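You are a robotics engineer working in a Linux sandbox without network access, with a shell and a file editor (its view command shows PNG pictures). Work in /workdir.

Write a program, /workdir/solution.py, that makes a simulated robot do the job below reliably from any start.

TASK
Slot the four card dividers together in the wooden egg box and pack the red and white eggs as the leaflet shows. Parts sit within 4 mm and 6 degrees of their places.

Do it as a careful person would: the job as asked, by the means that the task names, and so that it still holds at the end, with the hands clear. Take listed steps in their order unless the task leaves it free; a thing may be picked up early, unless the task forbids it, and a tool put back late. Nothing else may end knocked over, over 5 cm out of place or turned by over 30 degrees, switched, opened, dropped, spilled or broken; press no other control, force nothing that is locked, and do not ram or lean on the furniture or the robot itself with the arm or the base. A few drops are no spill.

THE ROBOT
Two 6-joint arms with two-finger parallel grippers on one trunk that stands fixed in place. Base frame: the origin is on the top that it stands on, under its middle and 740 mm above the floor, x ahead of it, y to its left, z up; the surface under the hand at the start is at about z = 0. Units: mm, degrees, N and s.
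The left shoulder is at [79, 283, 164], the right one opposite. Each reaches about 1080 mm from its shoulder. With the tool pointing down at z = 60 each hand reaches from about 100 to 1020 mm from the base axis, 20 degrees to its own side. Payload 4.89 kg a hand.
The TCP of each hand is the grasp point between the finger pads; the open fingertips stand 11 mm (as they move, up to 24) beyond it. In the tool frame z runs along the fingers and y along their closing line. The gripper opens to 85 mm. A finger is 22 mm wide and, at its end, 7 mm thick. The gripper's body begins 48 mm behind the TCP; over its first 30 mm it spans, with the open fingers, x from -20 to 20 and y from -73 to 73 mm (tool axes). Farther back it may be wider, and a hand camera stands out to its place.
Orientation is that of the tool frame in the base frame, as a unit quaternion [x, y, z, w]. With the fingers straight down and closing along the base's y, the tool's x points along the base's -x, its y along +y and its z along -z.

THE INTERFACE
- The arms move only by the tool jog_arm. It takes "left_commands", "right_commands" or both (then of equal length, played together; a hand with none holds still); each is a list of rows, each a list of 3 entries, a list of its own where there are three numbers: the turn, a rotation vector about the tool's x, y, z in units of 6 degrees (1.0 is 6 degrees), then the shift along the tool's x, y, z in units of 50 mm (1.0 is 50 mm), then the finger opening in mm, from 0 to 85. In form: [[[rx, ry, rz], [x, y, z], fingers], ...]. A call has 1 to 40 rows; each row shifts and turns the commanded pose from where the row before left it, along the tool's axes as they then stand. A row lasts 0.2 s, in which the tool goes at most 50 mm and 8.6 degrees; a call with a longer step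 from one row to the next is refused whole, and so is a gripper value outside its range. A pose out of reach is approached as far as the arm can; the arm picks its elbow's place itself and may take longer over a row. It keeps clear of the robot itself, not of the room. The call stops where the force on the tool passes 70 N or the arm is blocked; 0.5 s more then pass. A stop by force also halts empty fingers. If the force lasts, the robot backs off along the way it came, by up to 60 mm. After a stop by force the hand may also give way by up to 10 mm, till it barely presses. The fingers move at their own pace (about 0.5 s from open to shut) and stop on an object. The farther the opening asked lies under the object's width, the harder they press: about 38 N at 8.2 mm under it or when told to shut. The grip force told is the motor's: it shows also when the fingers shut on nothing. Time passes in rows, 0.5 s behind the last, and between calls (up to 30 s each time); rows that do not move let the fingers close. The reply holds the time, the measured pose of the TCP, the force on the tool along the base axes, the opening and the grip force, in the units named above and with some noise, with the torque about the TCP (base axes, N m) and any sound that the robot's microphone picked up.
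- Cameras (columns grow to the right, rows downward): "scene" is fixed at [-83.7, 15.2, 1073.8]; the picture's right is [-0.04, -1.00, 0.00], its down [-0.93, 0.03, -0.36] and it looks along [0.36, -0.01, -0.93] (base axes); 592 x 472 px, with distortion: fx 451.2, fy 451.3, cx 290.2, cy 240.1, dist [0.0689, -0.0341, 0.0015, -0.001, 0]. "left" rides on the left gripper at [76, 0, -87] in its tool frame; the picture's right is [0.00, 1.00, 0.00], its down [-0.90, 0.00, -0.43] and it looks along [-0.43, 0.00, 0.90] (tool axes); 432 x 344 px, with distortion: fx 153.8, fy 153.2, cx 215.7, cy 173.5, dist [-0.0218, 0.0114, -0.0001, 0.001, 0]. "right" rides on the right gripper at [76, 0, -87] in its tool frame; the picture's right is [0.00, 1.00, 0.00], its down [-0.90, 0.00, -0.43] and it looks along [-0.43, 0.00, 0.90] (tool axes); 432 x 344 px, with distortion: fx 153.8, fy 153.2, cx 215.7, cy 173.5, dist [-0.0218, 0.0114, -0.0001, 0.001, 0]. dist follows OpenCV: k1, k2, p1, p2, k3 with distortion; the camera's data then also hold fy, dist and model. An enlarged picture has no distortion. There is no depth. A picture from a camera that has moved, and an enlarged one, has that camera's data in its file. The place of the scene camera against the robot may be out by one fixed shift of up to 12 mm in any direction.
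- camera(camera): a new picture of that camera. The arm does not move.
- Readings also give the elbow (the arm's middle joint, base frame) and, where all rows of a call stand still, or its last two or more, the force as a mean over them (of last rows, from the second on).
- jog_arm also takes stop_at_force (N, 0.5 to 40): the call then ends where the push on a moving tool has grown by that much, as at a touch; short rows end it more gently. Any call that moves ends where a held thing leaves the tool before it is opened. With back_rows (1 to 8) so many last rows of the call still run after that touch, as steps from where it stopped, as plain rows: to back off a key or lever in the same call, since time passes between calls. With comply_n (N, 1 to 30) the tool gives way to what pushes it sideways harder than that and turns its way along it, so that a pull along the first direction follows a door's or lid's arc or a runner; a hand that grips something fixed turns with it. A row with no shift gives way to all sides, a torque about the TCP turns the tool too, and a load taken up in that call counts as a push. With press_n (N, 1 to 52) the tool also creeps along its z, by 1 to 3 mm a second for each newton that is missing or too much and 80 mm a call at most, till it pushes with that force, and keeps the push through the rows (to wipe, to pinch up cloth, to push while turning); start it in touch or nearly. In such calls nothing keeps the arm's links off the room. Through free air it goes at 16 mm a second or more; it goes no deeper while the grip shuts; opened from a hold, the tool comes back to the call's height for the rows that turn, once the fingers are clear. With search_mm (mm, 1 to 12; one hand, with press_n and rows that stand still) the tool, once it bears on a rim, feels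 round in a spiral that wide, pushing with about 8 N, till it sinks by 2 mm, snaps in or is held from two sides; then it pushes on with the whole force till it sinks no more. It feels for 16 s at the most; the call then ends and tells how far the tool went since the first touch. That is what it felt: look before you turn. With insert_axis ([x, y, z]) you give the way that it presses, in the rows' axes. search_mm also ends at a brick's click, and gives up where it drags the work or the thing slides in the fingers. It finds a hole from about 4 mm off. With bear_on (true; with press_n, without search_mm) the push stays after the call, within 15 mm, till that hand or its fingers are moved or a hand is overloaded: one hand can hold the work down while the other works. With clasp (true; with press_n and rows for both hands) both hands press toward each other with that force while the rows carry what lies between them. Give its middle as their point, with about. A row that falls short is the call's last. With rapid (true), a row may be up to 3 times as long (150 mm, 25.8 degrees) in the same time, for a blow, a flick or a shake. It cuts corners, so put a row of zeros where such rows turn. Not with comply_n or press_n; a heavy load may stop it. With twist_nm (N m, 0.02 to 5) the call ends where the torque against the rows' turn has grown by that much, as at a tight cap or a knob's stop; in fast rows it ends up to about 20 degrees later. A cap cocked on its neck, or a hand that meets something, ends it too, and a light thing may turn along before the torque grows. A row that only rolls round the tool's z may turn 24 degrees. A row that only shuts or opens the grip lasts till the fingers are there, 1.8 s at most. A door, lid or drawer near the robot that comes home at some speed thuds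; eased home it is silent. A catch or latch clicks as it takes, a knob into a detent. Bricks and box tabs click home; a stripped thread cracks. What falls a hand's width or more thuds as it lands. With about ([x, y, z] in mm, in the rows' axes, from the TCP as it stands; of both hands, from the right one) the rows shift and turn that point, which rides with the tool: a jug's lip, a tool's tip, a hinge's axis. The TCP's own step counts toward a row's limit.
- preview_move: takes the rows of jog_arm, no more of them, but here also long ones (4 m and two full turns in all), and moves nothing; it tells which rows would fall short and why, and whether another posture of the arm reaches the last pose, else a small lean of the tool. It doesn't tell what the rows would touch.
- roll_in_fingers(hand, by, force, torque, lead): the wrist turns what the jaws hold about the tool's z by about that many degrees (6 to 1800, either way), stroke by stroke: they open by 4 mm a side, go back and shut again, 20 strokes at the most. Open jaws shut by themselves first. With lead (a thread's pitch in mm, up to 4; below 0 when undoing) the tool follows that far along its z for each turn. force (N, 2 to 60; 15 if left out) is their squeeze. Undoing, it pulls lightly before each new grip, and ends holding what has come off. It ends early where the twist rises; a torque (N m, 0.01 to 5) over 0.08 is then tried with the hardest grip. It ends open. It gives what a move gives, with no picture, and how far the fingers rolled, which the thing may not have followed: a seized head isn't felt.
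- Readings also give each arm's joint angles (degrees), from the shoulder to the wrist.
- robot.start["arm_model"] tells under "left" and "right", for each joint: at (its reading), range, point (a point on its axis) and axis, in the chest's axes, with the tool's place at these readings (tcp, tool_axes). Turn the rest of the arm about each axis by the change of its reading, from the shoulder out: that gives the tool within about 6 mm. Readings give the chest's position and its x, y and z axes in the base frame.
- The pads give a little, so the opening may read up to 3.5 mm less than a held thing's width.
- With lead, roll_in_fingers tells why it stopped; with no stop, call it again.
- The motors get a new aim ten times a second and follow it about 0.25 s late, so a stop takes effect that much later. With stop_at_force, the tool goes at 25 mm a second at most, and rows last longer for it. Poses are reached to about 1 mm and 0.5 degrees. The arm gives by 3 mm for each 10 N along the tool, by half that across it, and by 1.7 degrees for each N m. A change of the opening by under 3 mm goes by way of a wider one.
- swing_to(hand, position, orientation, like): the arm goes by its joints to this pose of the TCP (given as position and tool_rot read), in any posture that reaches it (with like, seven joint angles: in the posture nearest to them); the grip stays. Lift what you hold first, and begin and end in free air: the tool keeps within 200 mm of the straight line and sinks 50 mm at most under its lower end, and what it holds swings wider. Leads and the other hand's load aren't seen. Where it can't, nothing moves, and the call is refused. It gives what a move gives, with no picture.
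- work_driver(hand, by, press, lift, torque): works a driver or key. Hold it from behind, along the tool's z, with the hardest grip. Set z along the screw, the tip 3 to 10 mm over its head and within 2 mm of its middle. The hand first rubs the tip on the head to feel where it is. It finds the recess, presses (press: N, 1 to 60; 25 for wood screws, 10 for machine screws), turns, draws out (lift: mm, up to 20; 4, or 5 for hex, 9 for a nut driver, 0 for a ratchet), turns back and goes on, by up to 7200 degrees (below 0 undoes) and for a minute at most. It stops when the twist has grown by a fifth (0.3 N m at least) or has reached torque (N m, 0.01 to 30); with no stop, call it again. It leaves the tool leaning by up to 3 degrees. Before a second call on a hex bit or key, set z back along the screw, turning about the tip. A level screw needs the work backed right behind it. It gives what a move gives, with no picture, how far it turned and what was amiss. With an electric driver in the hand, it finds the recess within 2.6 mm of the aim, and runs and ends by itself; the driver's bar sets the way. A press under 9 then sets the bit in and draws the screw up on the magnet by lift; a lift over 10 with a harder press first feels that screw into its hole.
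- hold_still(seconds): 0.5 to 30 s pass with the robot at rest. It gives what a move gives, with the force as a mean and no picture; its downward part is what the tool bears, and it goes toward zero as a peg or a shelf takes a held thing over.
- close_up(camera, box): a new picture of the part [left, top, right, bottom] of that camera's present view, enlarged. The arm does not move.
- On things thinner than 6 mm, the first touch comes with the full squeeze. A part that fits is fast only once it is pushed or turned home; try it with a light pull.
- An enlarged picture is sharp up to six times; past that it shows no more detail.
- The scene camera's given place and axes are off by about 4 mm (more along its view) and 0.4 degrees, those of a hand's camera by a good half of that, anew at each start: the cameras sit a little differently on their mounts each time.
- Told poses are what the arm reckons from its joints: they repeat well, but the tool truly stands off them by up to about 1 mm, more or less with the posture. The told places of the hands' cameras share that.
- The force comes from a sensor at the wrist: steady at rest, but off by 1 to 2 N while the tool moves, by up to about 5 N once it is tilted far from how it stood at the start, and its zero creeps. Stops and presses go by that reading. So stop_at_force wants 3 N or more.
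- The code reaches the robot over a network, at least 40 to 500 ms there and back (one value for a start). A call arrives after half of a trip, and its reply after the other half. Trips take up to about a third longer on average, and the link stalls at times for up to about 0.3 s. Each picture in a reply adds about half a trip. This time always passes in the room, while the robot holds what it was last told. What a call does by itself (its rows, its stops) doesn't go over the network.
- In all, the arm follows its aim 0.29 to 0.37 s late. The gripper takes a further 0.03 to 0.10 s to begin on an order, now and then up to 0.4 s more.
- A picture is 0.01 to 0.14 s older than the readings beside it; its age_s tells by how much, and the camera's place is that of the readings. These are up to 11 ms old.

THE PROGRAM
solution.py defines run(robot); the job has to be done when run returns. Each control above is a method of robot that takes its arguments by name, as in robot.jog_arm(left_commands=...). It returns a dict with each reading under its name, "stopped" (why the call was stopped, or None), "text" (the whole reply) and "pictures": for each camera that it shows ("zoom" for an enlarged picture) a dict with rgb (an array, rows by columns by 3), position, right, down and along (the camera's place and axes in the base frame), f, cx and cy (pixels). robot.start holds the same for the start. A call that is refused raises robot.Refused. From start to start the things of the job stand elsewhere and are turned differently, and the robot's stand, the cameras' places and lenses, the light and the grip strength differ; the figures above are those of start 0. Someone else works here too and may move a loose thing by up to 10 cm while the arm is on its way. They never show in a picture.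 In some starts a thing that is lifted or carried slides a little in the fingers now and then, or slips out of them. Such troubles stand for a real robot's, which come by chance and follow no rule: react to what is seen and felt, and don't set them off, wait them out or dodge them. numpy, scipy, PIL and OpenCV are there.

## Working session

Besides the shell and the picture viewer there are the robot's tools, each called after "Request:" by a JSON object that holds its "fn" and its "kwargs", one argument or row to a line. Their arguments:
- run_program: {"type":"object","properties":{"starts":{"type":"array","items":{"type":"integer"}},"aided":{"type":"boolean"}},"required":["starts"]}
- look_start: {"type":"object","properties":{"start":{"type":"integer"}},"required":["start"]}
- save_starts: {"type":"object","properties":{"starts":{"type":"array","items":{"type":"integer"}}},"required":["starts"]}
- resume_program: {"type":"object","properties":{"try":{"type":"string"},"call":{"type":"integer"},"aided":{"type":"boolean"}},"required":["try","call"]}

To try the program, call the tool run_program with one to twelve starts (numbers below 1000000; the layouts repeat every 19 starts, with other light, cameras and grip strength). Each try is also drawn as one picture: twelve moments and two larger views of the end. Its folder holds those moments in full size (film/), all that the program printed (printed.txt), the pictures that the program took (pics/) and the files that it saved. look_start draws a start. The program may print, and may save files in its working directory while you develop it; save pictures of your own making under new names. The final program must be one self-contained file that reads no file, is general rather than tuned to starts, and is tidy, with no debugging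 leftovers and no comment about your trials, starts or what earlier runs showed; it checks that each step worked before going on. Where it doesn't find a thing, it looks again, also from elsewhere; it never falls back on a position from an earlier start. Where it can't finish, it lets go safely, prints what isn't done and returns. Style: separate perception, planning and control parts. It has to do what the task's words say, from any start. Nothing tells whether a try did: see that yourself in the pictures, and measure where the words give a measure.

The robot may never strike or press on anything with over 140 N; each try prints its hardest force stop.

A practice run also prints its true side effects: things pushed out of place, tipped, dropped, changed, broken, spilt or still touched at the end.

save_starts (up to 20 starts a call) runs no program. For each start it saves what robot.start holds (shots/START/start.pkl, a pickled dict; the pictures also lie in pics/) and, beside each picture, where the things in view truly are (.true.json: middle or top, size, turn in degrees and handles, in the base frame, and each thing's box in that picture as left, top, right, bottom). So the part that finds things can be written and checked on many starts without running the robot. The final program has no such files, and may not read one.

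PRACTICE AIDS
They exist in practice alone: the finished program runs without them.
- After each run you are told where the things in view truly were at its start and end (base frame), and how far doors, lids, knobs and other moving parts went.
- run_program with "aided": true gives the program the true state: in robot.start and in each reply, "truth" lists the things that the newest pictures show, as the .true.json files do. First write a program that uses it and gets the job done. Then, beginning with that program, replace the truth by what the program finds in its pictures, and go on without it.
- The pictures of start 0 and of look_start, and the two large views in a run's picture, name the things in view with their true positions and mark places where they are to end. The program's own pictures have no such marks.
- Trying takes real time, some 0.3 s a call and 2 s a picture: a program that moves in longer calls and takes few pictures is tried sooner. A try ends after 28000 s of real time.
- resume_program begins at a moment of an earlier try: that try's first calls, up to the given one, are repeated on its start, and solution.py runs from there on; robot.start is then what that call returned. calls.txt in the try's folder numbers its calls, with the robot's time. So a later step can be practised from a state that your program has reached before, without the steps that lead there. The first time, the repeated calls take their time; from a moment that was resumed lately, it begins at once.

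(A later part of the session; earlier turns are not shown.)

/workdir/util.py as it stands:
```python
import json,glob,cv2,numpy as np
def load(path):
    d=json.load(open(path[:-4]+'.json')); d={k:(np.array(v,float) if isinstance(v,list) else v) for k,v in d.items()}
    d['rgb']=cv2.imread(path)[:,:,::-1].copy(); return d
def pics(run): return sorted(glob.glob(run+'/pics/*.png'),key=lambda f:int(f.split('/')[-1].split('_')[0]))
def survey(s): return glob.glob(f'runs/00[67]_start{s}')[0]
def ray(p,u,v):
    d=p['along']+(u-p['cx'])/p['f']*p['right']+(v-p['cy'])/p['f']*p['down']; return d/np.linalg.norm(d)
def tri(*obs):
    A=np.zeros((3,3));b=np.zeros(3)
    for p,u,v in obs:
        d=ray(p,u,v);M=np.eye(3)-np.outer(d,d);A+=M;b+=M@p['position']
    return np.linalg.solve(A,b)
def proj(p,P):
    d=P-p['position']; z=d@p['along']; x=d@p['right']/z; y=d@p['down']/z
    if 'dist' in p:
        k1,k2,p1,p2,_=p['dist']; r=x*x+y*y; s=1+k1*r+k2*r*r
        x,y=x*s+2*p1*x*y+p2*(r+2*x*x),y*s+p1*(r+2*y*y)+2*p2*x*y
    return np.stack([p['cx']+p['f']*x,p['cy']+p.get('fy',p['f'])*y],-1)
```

```bash
cd /workdir && cat parts/50_job.py
```

```text
# =============================================================================
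# The job: looking
# =============================================================================

LOOKOUTS = [("right", (310.0, -170.0)), ("left", (310.0, 200.0)), ("left", (170.0, -220.0)), ("right", (450.0, -380.0)),
            ("right", (420.0, 0.0)), ("left", (170.0, 0.0)), ("right", (280.0, -560.0)), ("left", (450.0, 340.0))]


class Surveyor:
    """Takes the cameras to where they are needed and keeps the scene up to date."""

    def __init__(self, arms, scene):
        self.arms, self.scene = arms, scene
        self.table_colours = {}     # by camera

    def go_above(self, arm, target, height, wanted=()):
        poses = viewpoints(arm.hand, np.asarray(target), height, wanted, self.scene)
        pose = next((pose for pose in poses if idle_place(arm.hand, [pose], self.arms.other(arm).hand)), None)
        if pose is None:
            raise Setback(f"the {arm.side} camera can't get above {np.round(target[:2])}")
        self.arms.travel(arm, pose)

    def lookouts(self):
        """Take the hands to one place after another, high over the table."""
        for side, (x, y) in LOOKOUTS:
            arm = self.arms[side]
            ahead = Pose(np.array([x + 30, y, SURVEY_HEIGHT]), pointing_down(0))
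            try:
                if arm.hand.slack([ahead])[0] > 5:
                    self.arms.travel(arm, ahead)
                else:
                    self.go_above(arm, (x, y), SURVEY_HEIGHT)
            except Setback:
                continue
            yield arm, self.arms.look(arm)

    def find_leaflet_and_box(self):
        scene, views, box = self.scene, [], None
        for arm, view in self.lookouts():
            views.append(view)
            self.table_colours.setdefault(arm.side, view.table_colour())
            box = search_box(view, view.tool.origin, 330) or box
            if len(views) < 2:
                continue
            scene.leaflet = find_leaflet(views) or scene.leaflet
            if scene.leaflet is not None and scene.plan is None:
                corners = block_corners(*([middle - 75, middle + 75] for middle in PLAN_MIDDLE), [0])
                for reader in (self.arms.other(arm), arm):
                    scene.plan = scene.plan or read_plan(
                        self.arms.look(reader, sheet_frame(scene.leaflet).to_world(corners)), scene.leaflet)
            if box is not None and scene.plan is not None:
                scene.box = along_grain(self.arms.look(arm, rim_corners(box, 15)), box)
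                if abs(wrap(scene.box.yaw)) > 45:
                    scene.plan = {(-left, ahead): colour for (ahead, left), colour in scene.plan.items()}
                return
        raise Setback("the leaflet or the box wasn't found")

    def calibrate(self, arm):
        """Measure on the box how the camera really sits on the hand."""
        views, boxes = [], []
        for pose in calibration_poses(arm.hand, self.scene):
            self.arms.travel(arm, pose)
            view = self.arms.look(arm, rim_corners(self.scene.box, 15))
            box = fit_box(view, self.scene.box, False, 3.0)
            if box is not None:
                views.append(view)
                boxes.append(box)
        if len(views) >= 4:
            mount, box, misfit = fit_mount(views, boxes, arm.mount)
            if misfit < 0.7:
                arm.mount, self.scene.box = mount, box
                return
        self.scene.box = None
        raise Setback("the box didn't stay put while it was measured")

    def refit_box(self, arm):
        """Measure the box from where the hand is, and give the picture; None if it isn't where it was."""
        scene = self.scene
        view = self.arms.look(arm, rim_corners(scene.box, 15))
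        for egg in scene.eggs:
            view.hide_spheres(egg.spheres, 2.0)
        box = fit_box(view, scene.box, len(scene.filled) == len(GROOVES))
        if box is None:
            return None
        scene.move_box(box)
        return view

    def find_box(self, arm):
        """Search for the box round its last place, from ever higher up."""
        for height in (170.0, 260.0, 400.0):
            self.go_above(arm, self.scene.box.origin, height)
            guess = search_box(self.arms.look(arm), self.scene.box.origin, 0.7 * height)
            if guess is not None and span(guess.origin, self.scene.box.origin) > 8:
                self.scene.move_box(guess)
            self.go_above(arm, self.scene.box.origin, 170.0)
            if self.refit_box(arm):
                return
        raise Setback("the box wasn't found")

    def measure_egg(self, arm, guess):
        """The egg near the guess as it lies now, or None."""
        scene = self.scene
        view = self.arms.look(arm, guess.centre + block_corners(*[[-36, 36]] * 3))
        for egg in scene.eggs:
            if span(view.onto_height(egg.centre, guess.centre[2]), guess.centre) > 28:
                view.hide_spheres(egg.spheres)
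        if scene.behind_box(guess.centre, view.camera.origin):
            view.hide(rim_corners(scene.box, 1.5))
        support = scene.support(guess.centre)
        egg = measure_egg(view, guess, support)
        return measure_egg(view, replace(guess, outlines=()), support) if egg is None and guess.outlines else egg

    def update_egg(self, arm, known):
        egg = self.measure_egg(arm, known)
        self.scene.eggs = [e for e in self.scene.eggs if e is not known and (not egg or span(e.centre, egg.centre) > 30)]
        self.scene.eggs += [egg] if egg else []
        return egg

    def update_eggs(self, arm, view):
        """Keep the eggs that show where they were, and measure all else that looks like one."""
        scene = self.scene
        view.hide(leaflet_corners(scene.leaflet))
        spots = spot_eggs(view)

        def matches(spot, egg, tolerance):
            return spot.colour == egg.colour and span(view.onto_height(egg.centre, spot.centre[2]), spot.centre) < tolerance

        for egg in scene.loose_eggs():
            if view.share_seen(egg.centre, 25) > 0.8 and not any(matches(spot, egg, 7) for spot in spots):
                self.update_egg(arm, egg)
        for spot in spots:
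            if not any(matches(spot, egg, 25) for egg in scene.eggs):
                self.update_egg(arm, spot)

    def _without_known_cards(self, view):
        view.hide(leaflet_corners(self.scene.leaflet))
        for card in self.scene.all_cards():
            view.hide(card.corners)
        return view

    def find_racked_cards(self, arm, view):
        scene = self.scene
        guesses = spot_cards(self._without_known_cards(view), view.tool.origin, 270)
        guesses = side_by_side([pose for pose in guesses if not scene.in_box(pose.origin)
                                and min(scene.tray.distance(pose.origin), scene.cloth.distance(pose.origin)) > 15])
        if not guesses:
            return
        self.go_above(arm, np.mean([pose.origin for pose in guesses], axis=0), 170.0)
        for guess in guesses[:len(scene.missing_cards())]:
            view = self.arms.look(arm, guess.to_world(block_corners([-100, 100], [-25, 25], [0])))
            pose = fit_card(view, guess)
            if pose is not None and stands_upright(view, pose):
                scene.cards.append(Card(pose, notch_contrast(view, pose) > 0.25))
                if all(span(slot.origin, pose.origin) > 15 for slot in scene.rack):
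                    scene.rack.append(pose)

    def _card_stripe(self, arm, around, reach):
        view = self.arms.look(arm, np.append(around[:2], 20) + block_corners([-reach, reach], [-reach, reach], [0]))
        return view, spot_fallen_card(self._without_known_cards(view), around, reach, self.table_colours[arm.side])

    def find_fallen_card(self, arm):
        """Look for a card that lies anywhere and anyhow, and measure it from both sides."""
        scene = self.scene
        places = [(slot.origin, 200) for slot in [scene.box] + scene.rack[:1]] + [(arm.pose.origin, 380)]
        stripe = next(filter(None, (self._card_stripe(arm, *place)[1] for place in places)), None)
        if stripe is None:
            return
        sightings = []
        for aside in (85, -85, 0):
            self.go_above(arm, stripe.to_world([0, aside, 0]), 170.0, stripe.to_world([[-90, 0, 0], [90, 0, 0]]))
            view, seen = self._card_stripe(arm, stripe.origin, 115)
            if seen is not None:
                sightings.append((view, seen))
        if len(sightings) < 2:
            return
        card = measure_fallen_card(*zip(*sightings), self.table_colours[arm.side], scene.missing_cards()[0])
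        if card is not None and scene.groove_of(card):
            scene.filled.append(scene.groove_of(card))
        elif card is not None:
            scene.cards.append(card)

    def refit_card(self, arm, card):
        """The card's pose as the hand sees it before it takes it, or None."""
        view = self.arms.look(arm, card.pose.to_world(block_corners([-97, 97], [-15, 15], [0])))
        if not card.fallen:
            return fit_card(view, card.pose)
        for other in self.scene.without(card).all_cards():
            view.hide(other.corners)
        return refit_fallen_card(view, card, self.table_colours[arm.side])

    def look_into_box(self, arm):
        """Measure the box with its dividers, and all the eggs in it, from close by."""
        scene = self.scene
        self.go_above(arm, scene.box.origin, 220.0)
        if not self.refit_box(arm):
            self.find_box(arm)
        for egg in [egg for egg in scene.eggs if scene.in_box(egg.centre)]:
            self.update_egg(arm, egg)
        if scene.eggs_missing():
            self.update_eggs(arm, self.arms.look(arm))

    def survey(self):
        """Look over the table, from more places while something is missing."""
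        scene = self.scene
        for count, (arm, view) in enumerate(self.lookouts()):
            box = search_box(view, scene.box.origin, 150)
            if box is not None and span(box.origin, scene.box.origin) > 8:
                scene.move_box(box)
            if count == 0:
                scene.tray, scene.cloth = map(Patch, find_clutter(view, scene.leaflet, scene.box))
            self.update_eggs(arm, view)
            try:
                if count and scene.missing_cards() and not scene.cards:
                    self.find_racked_cards(arm, view)
                if count and scene.missing_cards():
                    self.find_fallen_card(arm)
                if count % 3 == 0 and scene.eggs_missing() and len(scene.filled) == len(GROOVES):
                    self.look_into_box(arm)
            except Setback:
                continue
            if not scene.missing_cards() and not scene.eggs_missing():
                return


# =============================================================================
# The job: handling
# =============================================================================

MOST_STEPS, MOST_SETBACKS = 160, 20
SLOT_NUDGES = [(0, 0), (0, 0.7), (0, -0.7), (1.5, 0), (-1.5, 0), (0, 1.4), (0, -1.4)]   # along and across the card


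class Job:
    def __init__(self, robot):
        self.scene = Scene()
        self.arms = Arms(robot, self.scene)
        self.surveyor = Surveyor(self.arms, self.scene)
        self.transfer = None        # the one under way
        self.attempts = 0           # at putting its load where it belongs
        self.surveyed = False

    def work(self):
        """Take step after step, and tell whether the job got done."""
        setbacks = 0
        for arm in self.arms:
            arm.follow([arm.pose.shifted(UP * max(SURVEY_HEIGHT - arm.pose.origin[2], 1.0))])
        for _ in range(MOST_STEPS):
            try:
                if self.step():
                    return True
            except Setback as setback:
                print(f"Looking again: {setback}.")
                setbacks, self.surveyed = setbacks + 1, False
                if setbacks == MOST_SETBACKS:
                    break
        return False

    def step(self):
        scene = self.scene
        loaded = next((arm for arm in self.arms if arm.load is not None), None)
        uncalibrated = next((arm for arm in self.arms if arm.mount is arm.told_mount), None)
        if scene.box is None:
            self.surveyor.find_leaflet_and_box()
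        elif uncalibrated:
            self.surveyor.calibrate(uncalibrated)
        elif loaded:
            self.deliver(loaded)
        elif not self.surveyed:
            self.surveyor.survey()
            self.surveyed = True
        elif len(scene.filled) < len(GROOVES):
            self.take_card()
        elif scene.open_cells():
            self.take_egg()
        else:
            self.surveyor.look_into_box(self.arms[self.transfer.side])
            return not scene.open_cells()
        return False

    def deliver(self, arm):
        self.attempts += 1
        if self.attempts > (2 if isinstance(arm.load, Egg) else 4):
            self.put_aside(arm)
        elif isinstance(arm.load, Egg):
            self.set_egg_down(arm)
        elif self.transfer.by_edges:
            self.pass_card(arm)
        else:
            self.slot_card(arm)

    def _hover(self, transfer):
        arm = self.arms[transfer.side]
        arm.fingers = transfer.opening
        self.arms.travel(arm, transfer.grasp.backed(HOVER), [transfer.grasp, transfer.grasp.shifted(UP * 95)])
        return arm

    def _grasp(self, arm, transfer, width, squeeze):
        """Go in from the hover and close; back out if the thing isn't held then."""
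        hover = transfer.grasp.backed(HOVER - 10)
        arm.follow([hover])
        if transfer.by_edges:
            if arm.feel(transfer.grasp.backed(-4.5), 3.5, 12.0):
                arm.withdraw(-0.4 * arm.pose.axes[:, 2])
            blocked = transfer.grasp.to_local(arm.pose.origin)[2] < -5
        else:
            blocked = arm.feel(transfer.grasp, 6.0, 0.0)
        if blocked or not arm.grip(transfer.thing, width, squeeze):
            self.scene.failed.append(transfer.grasp)
            arm.set_fingers(transfer.opening)
            arm.withdraw(hover.origin - arm.pose.origin)
            raise Setback("the fingers met something" if blocked else "the fingers closed on nothing")
        self.transfer, self.attempts = transfer, 0

    def _pick(self, arm, transfer, width, squeeze):
        self.scene.remove(transfer.thing)
        self._grasp(arm, transfer, width, squeeze)
        arm.withdraw(UP * 15)

    def take_card(self):
        scene = self.scene
        transfer = next_card_transfer((self.arms.left.hand, self.arms.right.hand), scene)
        if transfer is None:
            self.drag_card()
            return
        arm, known = self._hover(transfer), transfer.thing
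        pose = self.surveyor.refit_card(arm, known)
        if pose is None:
            scene.cards = [card for card in scene.cards if card.fallen != known.fallen]
            raise Setback("a card isn't where it was")
        scene.remove(known)
        transfer = replace(transfer, thing=replace(known, pose=pose), grasp=pose @ known.pose.inverse() @ transfer.grasp)
        self._pick(arm, transfer, *((CARD_HEIGHT, EDGE_SQUEEZE) if transfer.by_edges else (CARD_THICKNESS,) * 2))

    def drag_card(self):
        """Slide a fallen card with the fingertips to where they can get round it."""
        for card, arm in itertools.product([card for card in self.scene.cards if card.fallen], self.arms):
            drag = card_drag(arm.hand, card, self.arms.other(arm).hand, self.scene)
            if drag is not None:
                pose, shift = drag
                arm.fingers = 0.0
                self.arms.travel(arm, pose.shifted(UP * 30), [pose, pose.shifted(shift)])
                self.scene.remove(card)
                self.surveyed = False
                if arm.feel(pose.shifted(-UP * 14), 4.0, 22.0):
                    arm.drag(shift, 4.0)
                arm.withdraw(UP * 50)
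                return
        self.scene.cards = []
        raise Setback("no card is there that can be taken")

    def pass_card(self, giver):
        """Let the other hand take a card that is held by its edges."""
        taker, groove = self.arms.other(giver), self.transfer.goal
        poses = meeting_poses(giver.hand, taker.hand, groove, self.scene)
        if poses is None:
            raise Setback("the hands have no room to meet")
        offer, grasp = poses
        self.arms.travel(giver, offer)
        taker.fingers = CARD_OPENING
        if not self.arms.go(taker, grasp.backed(MEETING_GAP)):
            raise Setback("the hands have no way to meet")
        try:
            taker.follow([grasp.backed(HOVER)])
            giver.pause()
            card = giver.load.moved(giver.pose)
            pose = card_line(taker.look(card.corners), card.pose, 7.0) or card.pose
            grasp = pose @ (offer @ giver.load.pose).inverse() @ grasp
            transfer = Transfer(taker.side, replace(card, pose=pose), grasp, CARD_OPENING, groove, 0.0)
            self._grasp(taker, transfer, CARD_THICKNESS, CARD_THICKNESS)
        except Setback:
            taker.follow([grasp.backed(MEETING_GAP)])
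            raise
        giver.set_fingers(CARD_HEIGHT + 14)
        giver.follow([offer.backed(MEETING_GAP)])

    def _above_release(self, arm, plan_release, height):
        """Bring the load over its place in the box, measured anew, and give the pose to let go at."""
        for just_found in (False, True):
            release, _ = plan_release(arm.hand, self.transfer.goal, self.arms.other(arm).hand, self.scene)
            if release is None:
                break
            self.arms.travel(arm, release.shifted(UP * height), [release])
            box = self.scene.box
            if self.surveyor.refit_box(arm) or just_found:
                return self.scene.box @ box.inverse() @ release
            self.surveyor.find_box(arm)
        raise Setback("the place in the box can't be reached")

    def slot_card(self, arm):
        seat = self._above_release(arm, card_release, 50.0) @ arm.load.pose
        for along, across in SLOT_NUDGES:
            end = max(arm.load.pose.to_world(block_corners([-CARD_HALF_LENGTH, CARD_HALF_LENGTH], [0], [0])).tolist())
            arm.load = held_card(arm.look(arm.pose.to_world(end + block_corners([-28, 28], [0], [0]))), arm.load)
            release = seat @ Pose.level(along, across, 0) @ arm.load.pose.inverse()
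            arm.follow([release.shifted(UP * (CARD_HEIGHT + 18))])
            if not arm.feel(release.shifted(UP * (CARD_HEIGHT - 5)), 5.0, 10.0):
                arm.feel(release.shifted(-UP * 3), 9.0, 9.0)
            short = arm.pose.origin[2] - release.origin[2]
            print("short", short)
            if short < 13:
                break
            arm.withdraw(UP * (50 - short))
        else:
            raise Setback("the card doesn't enter its grooves")
        arm.set_fingers(16.0)
        arm.withdraw(UP * 40)
        self.check_seat(arm, self.transfer.goal)

    def check_seat(self, arm, groove):
        """See that the card is home, and press it down with the fingertips where it stands proud."""
        scene = self.scene
        for _ in range(4):
            seat = scene.box @ groove
            self.surveyor.go_above(arm, seat.origin + 95 * unit((scene.box.origin - seat.origin) * [1, 1, 0]), 125.0)
            view = self.surveyor.refit_box(arm)
            if view is None:
                self.surveyor.find_box(arm)
                continue
            seat = scene.box @ groove
            rises = card_rise(view, seat)
            if rises is None:
                break
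            if rises.max() < 2.2:
                scene.filled.append(groove)
                return
            arm.fingers = 0.0
            pose = pressing_pose(arm.hand, seat.to_world([50 * np.sign(rises[1] - rises[0]), 0, 0]),
                                 self.arms.other(arm).hand, scene)
            if pose is None:
                break
            self.arms.travel(arm, pose.shifted(UP * 25), [pose])
            arm.feel(pose.shifted(-UP * 3), 10.0, 12.0)
            arm.withdraw(UP * 25)
        raise Setback("the card doesn't sit in its grooves")

    def take_egg(self):
        scene, surveyor = self.scene, self.surveyor
        transfer = next_egg_transfer((self.arms.right.hand, self.arms.left.hand), scene)
        if transfer is None:
            scene.eggs = [egg for egg in scene.eggs if scene.cell_of(egg)]
            raise Setback("no egg is there that can be taken")
        arm = self._hover(transfer)
        egg = surveyor.update_egg(arm, transfer.thing)
        if egg is None:
            surveyor.go_above(arm, transfer.thing.centre, 170.0)
            egg = surveyor.update_egg(arm, transfer.thing)
            if egg is None:
                raise Setback("an egg isn't where it was")
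            self._hover(transfer)
        transfer = adapted_transfer(transfer, egg, arm.hand, scene)
        if transfer is not None:
            self._pick(arm, transfer, egg.width(transfer.grasp.axes[:, 1]), EGG_SQUEEZE)

    def set_egg_down(self, arm):
        scene, goal = self.scene, self.transfer.goal
        in_cell = goal in CELLS
        if in_cell:
            release = self._above_release(arm, egg_release, 65.0)
        else:
            release, _ = egg_release(arm.hand, goal, self.arms.other(arm).hand, scene)
            if release is None:
                raise Setback("the spot for the egg can't be reached")
            self.arms.travel(arm, release.shifted(UP * 80), [release])
        centre = release.to_world(arm.load.centre)
        view = arm.look(arm.pose.to_world(arm.load.centre + block_corners(*[[-30, 30]] * 3)))
        arm.load = held_egg(view, arm.load) or arm.load
        release = release.shifted(centre - release.to_world(arm.load.centre))
        arm.follow([release.shifted(UP * 55)])
        arm.feel(release.shifted(-UP * 5), 3.5, 12.0)
        short = arm.pose.origin[2] - release.origin[2]
        print("short", short)
        if short > 7:
            scene.failed.append(release)
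            arm.withdraw(UP * (70 - short))
            raise Setback("the egg met something on its way down")
        egg = arm.load.moved(arm.pose)
        arm.set_fingers(release_opening(arm.load, in_cell))
        arm.withdraw(-HOVER * arm.pose.axes[:, 2])
        if self.surveyor.update_egg(arm, egg) is None:
            raise Setback("the egg didn't stay where it was put")

    def put_aside(self, arm):
        """Set the load down on a bare spot of the table."""
        release = table_release(arm.hand, self.arms.other(arm).hand, self.scene)
        if release is None:
            raise Setback("there is no bare spot to set things down")
        self.arms.travel(arm, release.shifted(UP * 80), [release])
        arm.feel(release.shifted(-UP * 8), 3.5, 16.0)
        arm.set_fingers(arm.opening + 18)
        arm.withdraw(-HOVER * arm.pose.axes[:, 2])
        self.surveyed = False

    def clear_away(self):
        """Set down what a hand still holds, and take both hands off the table."""
        for arm in sorted(self.arms, key=lambda arm: arm.load is None):
            try:
                if arm.load is not None:
                    self.put_aside(arm)
                self.arms.park(arm)
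            except Setback as setback:
                print(f"The {arm.side} hand stays where it is: {setback}.")


def run(robot):
    job = Job(robot)
    done = job.work()
    job.clear_away()
    print("The dividers are slotted and the eggs packed." if done else f"Not done: {job.scene.left_to_do()}.")
```

```bash
cd /workdir && cat parts/40_control.py parts/22_cards.py
```

```text
# =============================================================================
# Control
# =============================================================================

ROW_TURN, ROW_SHIFT, MOST_ROWS = 6.0, 50.0, 40
EGG_SQUEEZE = 9.5           # the opening asked lies this far under an egg's width
EDGE_SQUEEZE = 3.0          # a card held by its edges is only just pinched


class Setback(Exception):
    """A step didn't go as expected; the job looks again and goes on from what it finds."""


def camera_pose(picture):
    axes = np.column_stack([picture["right"], picture["down"], picture["along"]])
    return Pose(np.array(picture["position"], float), Rotation.from_matrix(axes).as_matrix())


def eased(length):
    """Places, one a row, that cover a length given in full rows, starting and ending gently."""
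    for count in itertools.count(1):
        speeds = np.minimum(np.minimum(np.arange(1, count + 1), np.arange(count, 0, -1)) / 4, 1)
        if speeds.sum() >= length:
            return np.cumsum(speeds) * length / speeds.sum()


class Arm:
    """One arm with its gripper and camera."""

    def __init__(self, robot, side):
        self.robot, self.side = robot, side
        self._read(robot.start)
        self.aim, self.fingers, self.load = self.pose, 85.0, None
        self.lens = robot.start["pictures"][side]
        self.told_mount = self.mount = self.pose.inverse() @ camera_pose(self.lens)

    @property
    def hand(self):
        return Hand(self.side, self.pose, max(self.opening, self.fingers), self.load)

    def _read(self, reply):
        axes = Rotation.from_quat(reply[f"{self.side}_tool_rot"]).as_matrix()
        self.pose = Pose(np.array(reply[f"{self.side}_position"], float), axes)
        self.opening = float(reply[f"{self.side}_opening"])

    def _play(self, poses, **options):
        """Run one row for each pose, and tell whether the call was stopped."""
        rows = [[(a.turn_to(b) / ROW_TURN).tolist(), (a.to_local(b.origin) / ROW_SHIFT).tolist(), self.fingers]
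                for a, b in zip([self.aim] + poses, poses)]
        try:
            reply = self.robot.jog_arm(**{f"{self.side}_commands": rows}, **options)
        except self.robot.Refused as refusal:
            raise Setback(f"a move was refused: {refusal}") from refusal
        self._read(reply)
        self.aim = self.pose if reply["stopped"] else poses[-1]
        if self.load is not None and self.opening < self.fingers + 1.2:
            self.load = None
            raise Setback(f"the {self.side} hand has lost what it held")
        return bool(reply["stopped"])

    def can_follow(self, path):
        """Ask the robot whether it reaches every pose of a path."""
        poses = path[::-1][::len(path) // MOST_ROWS + 1][::-1]
        rows = [[(a.turn_to(b) / ROW_TURN).tolist(), (a.to_local(b.origin) / ROW_SHIFT).tolist(), self.fingers]
                for a, b in zip([self.aim] + poses, poses)]
        try:
            return "fall short" not in self.robot.preview_move(**{f"{self.side}_commands": rows})["text"]
        except self.robot.Refused:
            return False

    def follow(self, path, pace=1.0):
        """Move through free air."""
        path = [self.aim] + path
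        step = 46.0 if self.load is None else 34.0
        lengths = [max(span(a.origin, b.origin) / step, np.linalg.norm(a.turn_to(b)) / 8.2) / pace
                   for a, b in zip(path, path[1:])]
        marks = np.append(0, np.cumsum(lengths) + 1e-9)
        calls = int(marks[-1] / (MOST_ROWS - 5)) + 1
        for call in range(calls):
            places = np.interp(marks[-1] * call / calls + eased(marks[-1] / calls), marks, np.arange(len(path)))
            poses = [path[int(place)].toward(path[min(int(place) + 1, len(path) - 1)], place % 1) for place in places]
            if self._play(poses + poses[-1:]) or span(self.pose.origin, self.aim.origin) > 8:
                self.aim = self.pose
                raise Setback(f"the {self.side} arm was held up on its way")
        self.aim = self.aim.toward(self.pose, 0.3)

    def feel(self, goal, force, gentle):
        """Move straight, the last stretch slowly, and tell whether something resisted with this force."""
        length = span(goal.origin, self.aim.origin)
        brisk = max(length - gentle, 0.0)
        places = np.append(np.linspace(0, brisk, int(np.ceil(brisk / 4.8)) + 1)[1:],
                           np.linspace(brisk, length, int((length - brisk) / 1.2) + 2)[1:])
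        poses = [self.aim.toward(goal, place / length) for place in places]
        return any(self._play(poses[k:k + MOST_ROWS], stop_at_force=force) for k in range(0, len(poses), MOST_ROWS))

    def drag(self, shift, force):
        """Move level while the fingertips press down."""
        count = int(np.linalg.norm(shift) / 4) + 1
        self._play([self.aim] * 6 + [self.aim.shifted(shift * (k + 1) / count) for k in range(count)], press_n=force)
        self.aim = self.pose

    def withdraw(self, shift):
        self.follow([self.aim.shifted(shift)], 0.4)

    def pause(self):
        self._play([self.aim])

    def set_fingers(self, opening):
        self.load, self.fingers = None, float(np.clip(opening, 0, 85))
        self.pause()

    def grip(self, thing, width, squeeze):
        """Close on a thing, and tell whether the fingers stopped at its width."""
        self.set_fingers(width - squeeze)
        self.pause()
        if self.fingers + 1.2 < self.opening < width + 5:
            self.load = thing.moved(self.pose.inverse())
        return self.load is not None

    def look(self, points=None):
        """A picture of the hand's camera, enlarged to these points if there are any."""
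        if points is None:
            picture = self.robot.camera(camera=self.side)["pictures"][self.side]
        else:
            local = (self.pose @ self.mount).to_local(points).reshape(-1, 3)
            size = np.array(np.shape(self.lens["rgb"])[1::-1], float)
            pixels = local[:, :2] / np.maximum(local[:, 2:], 10) * self.lens["f"] + [self.lens["cx"], self.lens["cy"]]
            low, high = np.clip([pixels.min(axis=0), pixels.max(axis=0)], 0, size)
            half = size / 2 * np.clip(((high - low) / size).max(), 1 / 6, 1)
            middle = np.clip((low + high) / 2, half, size - half)
            box = np.round([middle - half, middle + half]).ravel().tolist()
            picture = self.robot.close_up(camera=self.side, box=box)["pictures"]["zoom"]
        return View(picture, camera_pose(picture) @ self.told_mount.inverse(), self.mount, self.opening)


class Arms:
    """Both arms, kept out of each other's way."""

    def __init__(self, robot, scene):
        self.scene = scene
        self.left, self.right = Arm(robot, "left"), Arm(robot, "right")

    def __iter__(self):
        return iter((self.left, self.right))

    def __getitem__(self, side):
        return self.left if side == "left" else self.right

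    def other(self, arm):
        return self.right if arm is self.left else self.left

    def go(self, arm, goal):
        """Move one arm while the other stands still, and tell whether there was a way."""
        if span(arm.pose.origin, goal.origin) < 2 and np.linalg.norm(arm.pose.turn_to(goal)) < 1:
            return True
        for path in itertools.islice(routes(arm.hand, goal, self.other(arm).hand, self.scene), 5):
            if arm.can_follow(path):
                arm.follow(path)
                return True
        return False

    def park(self, arm):
        return any(self.go(arm, place) for place in parking_places(arm.side))

    def travel(self, arm, goal, then=()):
        """Take a hand to the goal; the other arm makes room for that and for the poses that follow."""
        other = self.other(arm)
        if other.pose.origin[2] < UNSEEN_HEIGHT:
            self.park(other)
        for _ in range(2):
            for place in [other.pose] + parking_places(other.side):
                clear = arm.hand.slack([goal, *then], replace(other.hand, pose=place)).min() > -4
                if clear and self.go(other, place) and self.go(arm, goal):
                    return
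            self.park(arm)
        raise Setback(f"the {arm.side} hand has no clear way")

    def look(self, arm, points=None):
        """A picture in which the arms and what the hand holds are blanked."""
        view = arm.look(points)
        for each in self:
            posture = each.hand.posture
            for name in posture.rods:
                centres, radii = posture.link_spheres([name])
                ahead = view.camera.to_local(centres[0])[:, 2] > radii
                view.hide_spheres(np.column_stack([centres[0], radii])[ahead])
        if arm.load is not None:
            view.hide_spheres(arm.load.moved(view.tool).spheres, 2.0 * isinstance(arm.load, Egg))
        view.hide(self.other(arm).pose.to_world(block_corners([-55, 100], [-70, 70], [25, -170])))
        return view


# =============================================================================
# Perception: cards
# =============================================================================


def spot_cards(view, around, reach):
    """Rough poses of upright cards: long, thin stripes that are bluer than both their sides."""
    step = 2.0
    steps = np.arange(-reach - 85, reach + 85, step)
    points = grid(steps, steps, RACK_CARD_TOP - 6)
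    candidates = []
    for yaw in np.arange(0.0, 180.0, 2.0):
        frame = Pose.level(around[0], around[1], yaw)
        cool = coolness(view.sample(frame.to_world(points)))
        ridge = np.nan_to_num(np.tanh((cool - np.maximum(shifted(cool, 7, 1), shifted(cool, -7, 1))) / 0.3))
        halves = along_mean(ridge, CARD_HALF_LENGTH / step, 0)
        ends = np.stack([shifted(halves, sign * CARD_HALF_LENGTH / 2 / step, 0) for sign in (1, -1)])
        score = (ends.mean(axis=0) + ends.min(axis=0)) / 2
        for place in zip(*np.nonzero((score > 0.35) & (score == ndimage.maximum_filter(score, (41, 11))))):
            candidates.append((score[place], Pose.level(*frame.to_world(points[place])[:2], yaw, RACK_CARD_TOP)))
    cards = []
    for _, card in sorted(candidates, key=lambda candidate: -candidate[0]):
        if all((np.abs(other.to_local(card.origin)[:2]) > (110, 22)).any() for other in cards):
            cards.append(card)
    return cards


def _edge_place(profile, places, blur):
    """Where a profile falls most steeply, and by how much per mm."""
    step = places[1] - places[0]
    slope = np.nan_to_num(-ndimage.gaussian_filter1d(profile, blur / abs(step), order=1)) / abs(step)
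    peak = int(slope.argmax())
    return places[0] + step * peak_place(slope, peak), slope[peak]


def _card_colour(view, points):
    """Blue less red, without logarithms, so that an edge lies midway between its two sides."""
    logs = view.sample(points)
    colours = np.exp(logs - seen_mean(logs.reshape(-1, 3), 0, 0.05))
    return colours[..., 2] - colours[..., 0]


def card_overhang(view, card, sign, reach):
    """How much farther along its length the card lies, going by one of its ends; None if that isn't seen."""
    alongs = sign * (CARD_HALF_LENGTH + np.arange(-reach, reach + 6, 0.1))
    profile = seen_mean(coolness(view.sample(card.to_world(grid(alongs, np.linspace(-0.9, 0.9, 9))))), 1)
    beyond = np.flatnonzero(profile < profile[:20].mean() - 0.2)
    if len(beyond):
        profile = profile[:beyond[0] + 30]
    along, slope = _edge_place(profile, alongs, max(0.4, view.pixel_size(card.origin)))
    if slope < 0.1:
        return None
    corners = [(CARD_HALF_LENGTH - 1, 0), (CARD_HALF_LENGTH, -1), (CARD_HALF_LENGTH, 1.5 - CARD_HEIGHT)]
    seen = card.to_world([along, 0, 0])
    return sign * min(sign * card.to_local(view.onto_height(seen, card.to_world([along, 0, z])[2]))[0] - x
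                      for x, z in corners)


def card_line(view, guess, reach):
    """The guess moved sideways onto the card's top, going by the edge that faces away from the camera; or None."""
    card = guess
    for _ in range(2):
        away = -1.0 if card.to_local(view.camera.origin)[1] > 0 else 1.0
        across = away * np.arange(-reach, reach + CARD_THICKNESS, 0.1)
        rows = []
        for along in (-71, -60, -48, -37, -15, -5, 5, 15, 37, 48, 60, 71):
            profile = seen_mean(_card_colour(view, card.to_world(grid(along + np.linspace(-4, 4, 25), across))), 0)
            rows.append((along, *_edge_place(profile, across, max(0.3, 0.6 * view.pixel_size(card.origin)))))
        alongs, edges, slopes = np.array(rows).T
        alongs, middles = alongs[slopes > 0.1], edges[slopes > 0.1] - away * CARD_THICKNESS / 2
        if len(alongs) < 7:
            return None
        line = least_squares(lambda v: v[0] + v[1] * alongs - middles, [np.median(middles), 0], loss="cauchy", f_scale=0.3)
        if (np.abs(line.fun) < 0.6).sum() < 6:
            return None
        card = card @ Pose.level(0, line.x[0], np.degrees(line.x[1]))
    return card


def card_rise(view, seat):
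    """How far the two ends of a card stand over their seat, seen from aside; None if no card is there."""
    line = card_line(view, seat, 7.0)
    if line is None:
        return None
    _, aside, above = seat.to_local(view.camera.origin)
    offsets = seat.to_local(line.to_world([[-70, 0, 0], [70, 0, 0]]))[:, 1]
    return above * offsets / (offsets - aside)


def fit_card(view, guess, reach=7.0):
    """The exact pose of an upright card from a close picture, or None."""
    card = card_line(view, guess, reach)
    if card is None:
        return None
    shift = card_overhang(view, card, np.sign(card.to_local(view.camera.origin)[0]), 2 * reach)
    return None if shift is None else card @ Pose.level(shift, 0, 0)


def notch_contrast(view, card):
    """How strongly the card's top edge is broken where its two slots would open."""
    offsets = np.arange(-10, 10.01, 0.25)
    beside = np.abs(offsets) > 5.5
    contrasts = []
    for slot in (GROOVE_OFFSET, -GROOVE_OFFSET):
        strip = view.sample(card.to_world(grid(slot + offsets, np.linspace(-0.7, 0.7, 7)))).mean(axis=1)
        if np.isfinite(strip).all():
            strip = ndimage.gaussian_filter1d(strip, 2.0, axis=0)
            slope, level = np.polyfit(offsets[beside], strip[beside], 1)
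            deviation = np.abs(strip - level - offsets[:, None] * slope).max(axis=1)
            contrasts.append(deviation[~beside].max() - deviation[beside].max())
    return float(np.mean(contrasts)) if contrasts else np.nan


def stands_upright(view, card):
    """Whether the card's colour ends on the camera's side where that of an upright card would."""
    near = 1.0 if card.to_local(view.camera.origin)[1] > 0 else -1.0
    alongs = np.linspace(-70, 70, 29)
    top, beside = (coolness(view.sample(card.to_world(grid(alongs, [y], z)))) for y, z in ((0, 0), (5 * near, -CARD_HEIGHT)))
    return (top - beside > 0.2).mean() > 0.4


def side_by_side(cards):
    """The largest group of cards that stand parallel in a row, as in the rack."""
    def beside(a, b):
        return abs(wrap(a.yaw - b.yaw, 180)) < 7 and (np.abs(a.to_local(b.origin)[:2]) < (25, 140)).all()

    return max(([b for b in cards if beside(a, b)] for a in cards), key=len, default=[])


def held_card(view, load):
    """How a card sits in the fingers now: flat between the pads, with its end where the camera sees it."""
    normal = load.pose.axes[:, 1]
    held = Pose(load.pose.origin * [1, 0, 1], turn_onto(normal, normal * [0, 1, 0]) @ load.pose.axes)
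    sign = np.sign(held.axes[0, 0])
    across = np.arange(-5, 5, 0.05)
    profile = seen_mean(_card_colour(view, (view.tool @ held).to_world(grid(sign * np.linspace(58, 70, 25), across))), 0)
    sides = [_edge_place(profile[::way], across[::way], 0.3)[0] for way in (1, -1)]
    if abs(sides[0] - sides[1] - CARD_THICKNESS) < 0.8:
        held = Pose.level(0, 0, bearing(held.to_world([sign * 64, np.mean(sides), 0]))) @ held
    return replace(load, pose=held @ Pose.level(card_overhang(view, view.tool @ held, sign, 14.0) or 0.0, 0, 0))


def cardness(logs, table):
    """Over 0.55 on the cards, whose shaded faces are less blue but darker than all else."""
    colours = np.exp(logs) - 7
    shade = np.clip(table[0] - logs[..., 0] - 0.8, 0, 0.6)
    return np.log(colours[..., 2] / colours[..., 0]) - coolness(table) + 0.45 * shade


def spot_fallen_card(view, around, reach, table):
    """A level frame along the plainest stripe of a card's colour and length, or None."""
    step = 2.5
    steps = np.arange(-reach, reach, step)
    points = grid(steps, steps, 20.0)
    best_score, best = 0.25, None
    for yaw in np.arange(0.0, 180.0, 2.0):
        frame = Pose.level(around[0], around[1], yaw)
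        blue = np.nan_to_num(np.clip((cardness(view.sample(frame.to_world(points)), table) - 0.53) / 0.15, -0.3, 1))
        lengthwise = along_mean(blue, 2 * CARD_HALF_LENGTH / step, 0)
        score = 0.8 * lengthwise + 0.2 * along_mean(lengthwise, CARD_HEIGHT / step, 1)
        place = np.unravel_index(score.argmax(), score.shape)
        if score[place] > best_score:
            best_score, best = score[place], Pose.level(*frame.to_world(points[place])[:2], yaw, 20.0)
    return best


def card_outline(view, stripe, table):
    """The lines of sight that graze the card on this stripe, without its slots."""
    step = 0.5
    points = stripe.to_world(grid(np.arange(-120, 120, step), np.arange(-36, 36, step)))
    colour = ndimage.gaussian_filter(cardness(view.sample(points), table), (1.5, 0.5), truncate=2.0)
    labels, _ = ndimage.label(ndimage.binary_opening(colour > 0.52, np.ones((9, 2))))
    middle = labels.shape[1] // 2
    inside = (labels > 0) & np.isin(labels, labels[80:-80, middle - 4:middle + 5])
    hidden = ndimage.binary_dilation(np.isnan(colour), iterations=2)
    outside = ~ndimage.binary_closing(ndimage.binary_fill_holes(inside) | hidden, np.ones((19, 1)))
    border = (inside & ndimage.binary_dilation(outside)) | (outside & ndimage.binary_dilation(inside))
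    return view.camera.origin, unit(points[border][::5] - view.camera.origin)


def card_misfit(outlines, middle):
    """How far the lines of sight pass from a card with this pose of its middle."""
    misfits = []
    for origin, rays in outlines:
        normals = unit(np.cross((rays @ middle.axes)[:, None], np.eye(3)))
        misfits.append((np.abs(normals @ middle.to_local(origin)) - np.abs(normals) @ CARD_HALF_SIZE).max(axis=1))
    return np.concatenate(misfits)


def fit_fallen_card(outlines, guess, play):
    """The pose of a card's middle that fits the outlines, and the share of them that it explains.

    The play says how far its height and its slant may differ from the guess.
    A last unknown takes up the blur, by which all outlines seem a little wider or narrower.
    """
    def pose_of(values):
        return Pose(guess.origin + values[:3], turn(values[3:6]) @ guess.axes)

    def residuals(values, scale):
        misfits = card_misfit(outlines, pose_of(values)) - values[6]
        return np.concatenate([misfits / (1 + (misfits / scale) ** 2) ** 0.4, values[2:5] / play, 6 * scale * values[6:]])

    values = np.zeros(7)
    for scale in (6.0, 1.5, 0.6):
        values = least_squares(residuals, values, args=(scale,), max_nfev=20).x
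    on_card = np.abs(card_misfit(outlines, pose_of(values)) - values[6]) < 0.8
    return pose_of(values), on_card.sum() / max(len(on_card), 100 * len(outlines))


def measure_fallen_card(views, stripes, table, slots_up):
    """The card that several pictures show on these stripes, or None."""
    outlines = [card_outline(view, stripe, table) for view, stripe in zip(views, stripes)]
    place = np.mean([stripe.origin for stripe in stripes], axis=0)
    fits = [fit_fallen_card(outlines, Pose(place, stripes[0].axes @ turn([roll, 0, 0])), 100.0) for roll in (0, 45, 90, 135)]
    middle, share = max(fits, key=lambda fit: fit[1])
    if share < 0.55:
        return None
    gaps = []
    for z in (8.0, -8.0):
        points = middle.to_world(grid([-GROOVE_OFFSET, GROOVE_OFFSET], [0], z) + grid([0, 6, -6], [0])[:, 0])
        samples = np.concatenate([view.sample(points) for view in views])
        gaps.append(np.nansum(np.abs(samples[:, 1:] - samples[:, :1]).max(axis=2).min(axis=1)))
    if (gaps[0] > gaps[1]) != slots_up:
        middle = middle @ Pose(np.zeros(3), turn([180, 0, 0]))
    return Card(middle @ CARD_MIDDLE.inverse(), slots_up, fallen=True)


def refit_fallen_card(view, card, table):
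    """The pose of a fallen card corrected from one more picture, or None if it has moved."""
    along = card.pose.axes[:, 0]
    across = unit(np.cross(view.camera.origin - card.centre, along))
    outline = card_outline(view, Pose(card.centre, np.column_stack([along, across, np.cross(along, across)])), table)
    middle, share = fit_fallen_card([outline], card.pose @ CARD_MIDDLE, 0.2)
    return middle @ CARD_MIDDLE.inverse() if share > 0.4 and span(middle.origin, card.centre) < 8 else None
```

```bash
cd /workdir && cat debug.py tmp/dropcard.py lg.sh ed.py; cat dev.py; ls runs | tail -30
```

```text
# ---- development only ----
import pickle as _pk, time as _tm, traceback as _tb, dataclasses as _dc
np.set_printoptions(precision=1,suppress=True,linewidth=200)
_LOG=[];_REC=[];_T=[0.0];_N=[0];_TRUTH=[None]
_print=print
_LIMIT=1400
def print(*a): _LOG.append(f'{_N[0]:4d} {_T[0]:6.1f} '+' '.join(_fmt(x) for x in a))
def _fmt(x):
    if isinstance(x,Pose): return f'<{x.origin} y{x.yaw:.1f}'+(f' l{lean_of(x):.0f}>' if 1<lean_of(x)<179 else '>')
    if isinstance(x,Egg): return f'{x.colour[0].upper()}{x.centre} t{x.tilt:.0f}'+(f' b{bearing(x.axis):.0f}' if x.tilt>1 else '')
    if isinstance(x,Card): return f'card{_fmt(x.pose)}{"U" if x.slots_up else "D"}'+(f' c{x.centre} pitch{np.degrees(np.arcsin(x.pose.axes[2,0])):.0f} top{angle_between(x.pose.axes[:,2],UP):.0f}' if x.fallen else '')
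    if isinstance(x,Transfer): return f'{x.side} {_fmt(x.thing)} g{_fmt(x.grasp)} o{x.opening:.0f} -> {_fmt(x.goal)} c{x.cost:.0f}'
    if isinstance(x,(float,np.floating)): return f'{x:.2f}'
    if isinstance(x,(list,tuple)): return '('+', '.join(map(_fmt,x))+')'
    if isinstance(x,View): return f'pic{x._n}'
    if isinstance(x,Arm): return x.side
    return str(x)
_memo={}
def _enc(x):
    if isinstance(x,View): return dict(_t='View',picture=x._pic,n=x._n,tool=_enc(x.tool),camera=_enc(x.camera),opening=x._opening,truth=x._truth,mask=cv2.imencode('.png',np.isnan(x.logs[...,0]).astype(np.uint8))[1])
    if isinstance(x,Patch): return dict(_t='Patch',mask=cv2.imencode('.png',x.mask.astype(np.uint8))[1])
    if any(x is g for g in GROOVES): return dict(_t='groove',k=GROOVES.index(x))
    if _dc.is_dataclass(x): return dict(_t=type(x).__name__,**{f.name:_enc(getattr(x,f.name)) for f in _dc.fields(x)})
    if isinstance(x,(list,tuple)): return type(x)(map(_enc,x))
    return x
_vi=View.__init__
def _vinit(self,picture,tool,mount,opening):
    _vi(self,picture,tool,mount,opening); self._n=_N[0]; self._opening=opening; self._truth=_TRUTH[0]
    self._pic={**picture,'rgb':cv2.imencode('.png',np.asarray(picture['rgb'],np.uint8))[1]}
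View.__init__=_vinit
def _spy(name,show):
    f=globals().get(name)
    if f is None: return
    def g(*a):
        e=_enc(a); t=_tm.process_time(); r=f(*a); t=_tm.process_time()-t
        _REC.append((name,_N[0],e,_enc(r)))
        if show is not None: print(name,*[a[k] for k in show],'=>',r,*([f'[{t:.1f}s]'] if t>1 else []))
        return r
    globals()[name]=g
for _n,_s in dict(search_box=[],fit_box=[],fit_mount=[2],find_leaflet=[],read_plan=None,find_clutter=None,spot_eggs=None,spot_cards=None,fit_card=[1],notch_contrast=[],held_card=[1],held_egg=[1],measure_egg=[1,2],next_card_transfer=[],next_egg_transfer=[],card_rise=[],egg_release=None,card_release=None,spot_fallen_card=[2],measure_fallen_card=[],refit_fallen_card=[1],card_drag=[],stands_upright=[],table_release=[]).items(): _spy(_n,_s)
def _note(cls,name):
    f=getattr(cls,name)
    def g(self,*a,**k):
        print('#',name,*a[:2]); return f(self,*a,**k)
    setattr(cls,name,g)
for _n in [n for n in vars(Job) if n[0]!='_' and n not in('step','work','deliver') and callable(vars(Job)[n])]: _note(Job,_n)
for _n in ('survey','calibrate'): _note(Surveyor,_n)
class _Robot:
    def __init__(s,r): s.r=r; s.start=r.start; s.Refused=r.Refused
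    def __getattr__(s,name):
        def call(**k):
            if _T[0]>_LIMIT: raise RuntimeError('too long')
            rep=getattr(s.r,name)(**k); _N[0]+=1; _T[0]=rep.get('t',_T[0])
            if name in('camera','close_up'): _TRUTH[0]=rep.get('truth')
            if name=='jog_arm':
                side='left' if 'left_commands' in k else 'right'
                extra=[l[:130] for l in rep['text'].split('\n') if not l.startswith(('left_','right_','t:','pressed','chest','stops so','hardest','head')) and 'joints allow' not in l and 'by as much as was asked' not in l]
                print('   jog',side[0],len(k[side+'_commands']),k.get('stop_at_force',''),rep[side+'_position'],'F',rep[side+'_wrist_force'],'M',rep[side+'_torque'],rep[side+'_opening'],rep[side+'_finger_force'],'STOP' if rep['stopped'] else '')
                if extra: print('!!',extra)
            if name=='preview_move' and 'every row' not in rep['text']: print('!! preview',rep['text'][:200])
            return rep
        return call
_run=run
MOST_SETBACKS=5
def run(robot):
    t=_tm.process_time(); w=_tm.time()
    try: _run(_Robot(robot))
    except Exception: print('!! CRASH',_tb.format_exc()[-900:])
    open('log.txt','w').write('\n'.join(_LOG)+'\n'); _pk.dump(_REC,open('rec.pkl','wb'))
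    for l in [l for l in _LOG if '!!' in l or 'Looking again' in l][:8]: _print(l[:1000 if 'CRASH' in l else 150])
    _print(_LOG[-1][-120:],f'cpu {_tm.process_time()-t:.0f} wall {_tm.time()-w:.0f}')

# injected card drops
_rng=np.random.default_rng()
_DROP={'left':2,'armed':None}
_pick0=Job._pick
def _pick1(self,arm,transfer,w,s):
    _pick0(self,arm,transfer,w,s)
    if isinstance(transfer.thing,Card) and not transfer.thing.fallen and (_rng.random()<0.7 or len(self.scene.filled)>1): _DROP['armed']=_rng.uniform(0.15,1.0)
Job._pick=_pick1
_get=_Robot.__getattr__
def _get1(s,name):
    f=_get(s,name)
    def call(**k):
        key='left_commands' if 'left_commands' in k else 'right_commands'
        if name=='jog_arm' and _DROP['armed'] and len(k[key])>7 and k[key][0][2]<1:
            rows=k[key]; i=min(int(_DROP['armed']*len(rows)),len(rows)-2); _DROP['armed']=None
            for r in rows[i:]: r[2]=9.0
            print('!! inject',i,len(rows)); f(**k); return f(**{key:[[[0,0,0],[0,0,0],0.0]]})
        return f(**k)
    return call
_Robot.__getattr__=_get1
def _stop(self): raise RuntimeError('cards done')
Job.take_egg=_stop
MOST_SETBACKS=8; _LIMIT=750
#!/bin/sh
# lg.sh run lo hi [nojog]
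awk -v a=$2 -v b=$3 '$1>=a && $1<=b' runs/$1/log.txt | { [ -n "$4" ] && grep -v "   jog" || cat; } | sed 's/\([0-9]\.[0-9]\)0\b/\1/g; s/  */ /g' | cut -c1-${W:-170}
import glob
def sub(n,*pairs):
    p=glob.glob(f'/workdir/parts/{n}*.py')[0] if isinstance(n,int) else n
    s=open(p).read()
    for a,b in pairs:
        assert s.count(a)==1,(p,a,s.count(a)); s=s.replace(a,b)
    open(p,'w').write(s)
def put(n,start,end,new):
    """replace from the line starting with `start` up to (not incl.) `end` (None: to the end of file)"""
    p=glob.glob(f'/workdir/parts/{n}*.py')[0]
    s=open(p).read(); assert s.count(start)==1,(start,s.count(start)); i=s.index(start); j=len(s) if end is None else s.index(end,i+1)
    open(p,'w').write(s[:i]+new+s[j:])
def add(n,new):
    p=glob.glob(f'/workdir/parts/{n}*.py')[0]; open(p,'a').write(new)
import glob,time
for f in sorted(glob.glob('/workdir/parts/*.py')): exec(compile(open(f).read(),f,'exec'))
from util import load,pics,survey
from mont import mont
import json
np.set_printoptions(precision=2,suppress=True,linewidth=200)
_a=np.radians(25.4)
M0=Pose(CAMERA_IN_TOOL,np.array([[0,1,0],[-np.cos(_a),0,-np.sin(_a)],[-np.sin(_a),0,np.cos(_a)]]).T)
def vload(f,opening=85):
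    p=load(f); cam=Pose(p['position'],np.array([p['right'],p['down'],p['along']]).T)
    v=View(p,cam@M0.inverse(),M0,opening); return v
def img(v): return np.clip(np.nan_to_num(np.exp(v.logs)-8),0,255).astype(np.uint8)[:,:,::-1].copy()
def poly(im,v,P,c=(0,255,0),closed=True):
    uv=v.project(P)
    if np.isfinite(uv).all(): cv2.polylines(im,[np.round(uv*16).astype(np.int32)],closed,c,1,cv2.LINE_AA,4)
def drawbox(im,v,b,c=(0,255,0)):
    for h in (BOX_INNER,BOX_OUTER): poly(im,v,b.to_world([[h,h,42],[h,-h,42],[-h,-h,42],[-h,h,42]]),c)
def drawegg(im,v,e,o=None,c=(0,255,0)):
    _,basis=_across_sight(v,e.centre); spokes=np.stack([np.cos(OUTLINE_ANGLES),np.sin(OUTLINE_ANGLES)],-1)@basis; r=np.full(60,24.)
    for _ in range(5): r-=Outline(v.camera.origin,unit(e.centre+spokes*r[:,None]-v.camera.origin),0,0).misfit(e.centre,e.axis)
    poly(im,v,e.centre+spokes*r[:,None],c); poly(im,v,np.array([e.centre,e.centre+29*e.axis]),c)
    if o is not None:
        for uv in v.project(o.origin+o.rays*200): cv2.circle(im,tuple(np.round(uv).astype(int)),1,(255,0,0),-1)
import pickle,sys,os
exec(open('/workdir/debug.py').read().split('def _fmt(x):')[1].split('_memo={}')[0].join(['def _fmt(x):','']))
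np.set_printoptions(precision=1,suppress=True,linewidth=200)
def P(*a): print(*map(_fmt,a))
def dec(x):
    if isinstance(x,(list,tuple)): return type(x)(map(dec,x))
    if isinstance(x,dict) and '_t' in x:
        t=x['_t']
        if t=='View':
            pic={**x['picture'],'rgb':cv2.imdecode(x['picture']['rgb'],-1)}; tool=dec(x['tool'])
            v=View(pic,tool,tool.inverse()@dec(x['camera']),x['opening']); v.logs[cv2.imdecode(x['mask'],-1)>0]=np.nan; v._n=x['n']; v.truth=x['truth']; v.raw=pic['rgb'][:,:,::-1].copy(); v.pic=pic; return v
        if t=='Patch': return Patch(cv2.imdecode(x['mask'],-1)>0)
        if t=='groove': return GROOVES[x['k']]
        return globals()[t](**{k:dec(v) for k,v in x.items() if k!='_t' and k in globals()[t].__dataclass_fields__})
    return x
def recs(run,name,lo=0,hi=1e9):
    for d in sorted(glob.glob(f'/workdir/runs/{run}/rec.pkl')):
        for nm,n,a,r in pickle.load(open(d,'rb')):
            if nm in name.split() and lo<=n<=hi: yield (d.split('/')[-2].replace('start',''),n),dec(a),dec(r)
def label(im,t): cv2.putText(im,str(t),(3,16),0,0.55,(255,255,255),1,cv2.LINE_AA); return im
def true_egg(v,c):
    T=[t for t in (v.truth or []) if 'ed egg' in t['name'] and span(t['centre'],c)<25]
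    return min(T,key=lambda t:span(t['centre'],c)) if T else None
006_start9
007_start1
007_start11
007_start12
007_start16
007_start18
007_start4
007_start6
008_start12
009_start12
010_start12
011_start1
011_start12
011_start6
012_start0
012_start10
012_start13
012_start14
012_start15
012_start17
012_start2
012_start3
012_start5
012_start7
012_start8
012_start9
013_start1
013_start4
013_start6
013_start8
```

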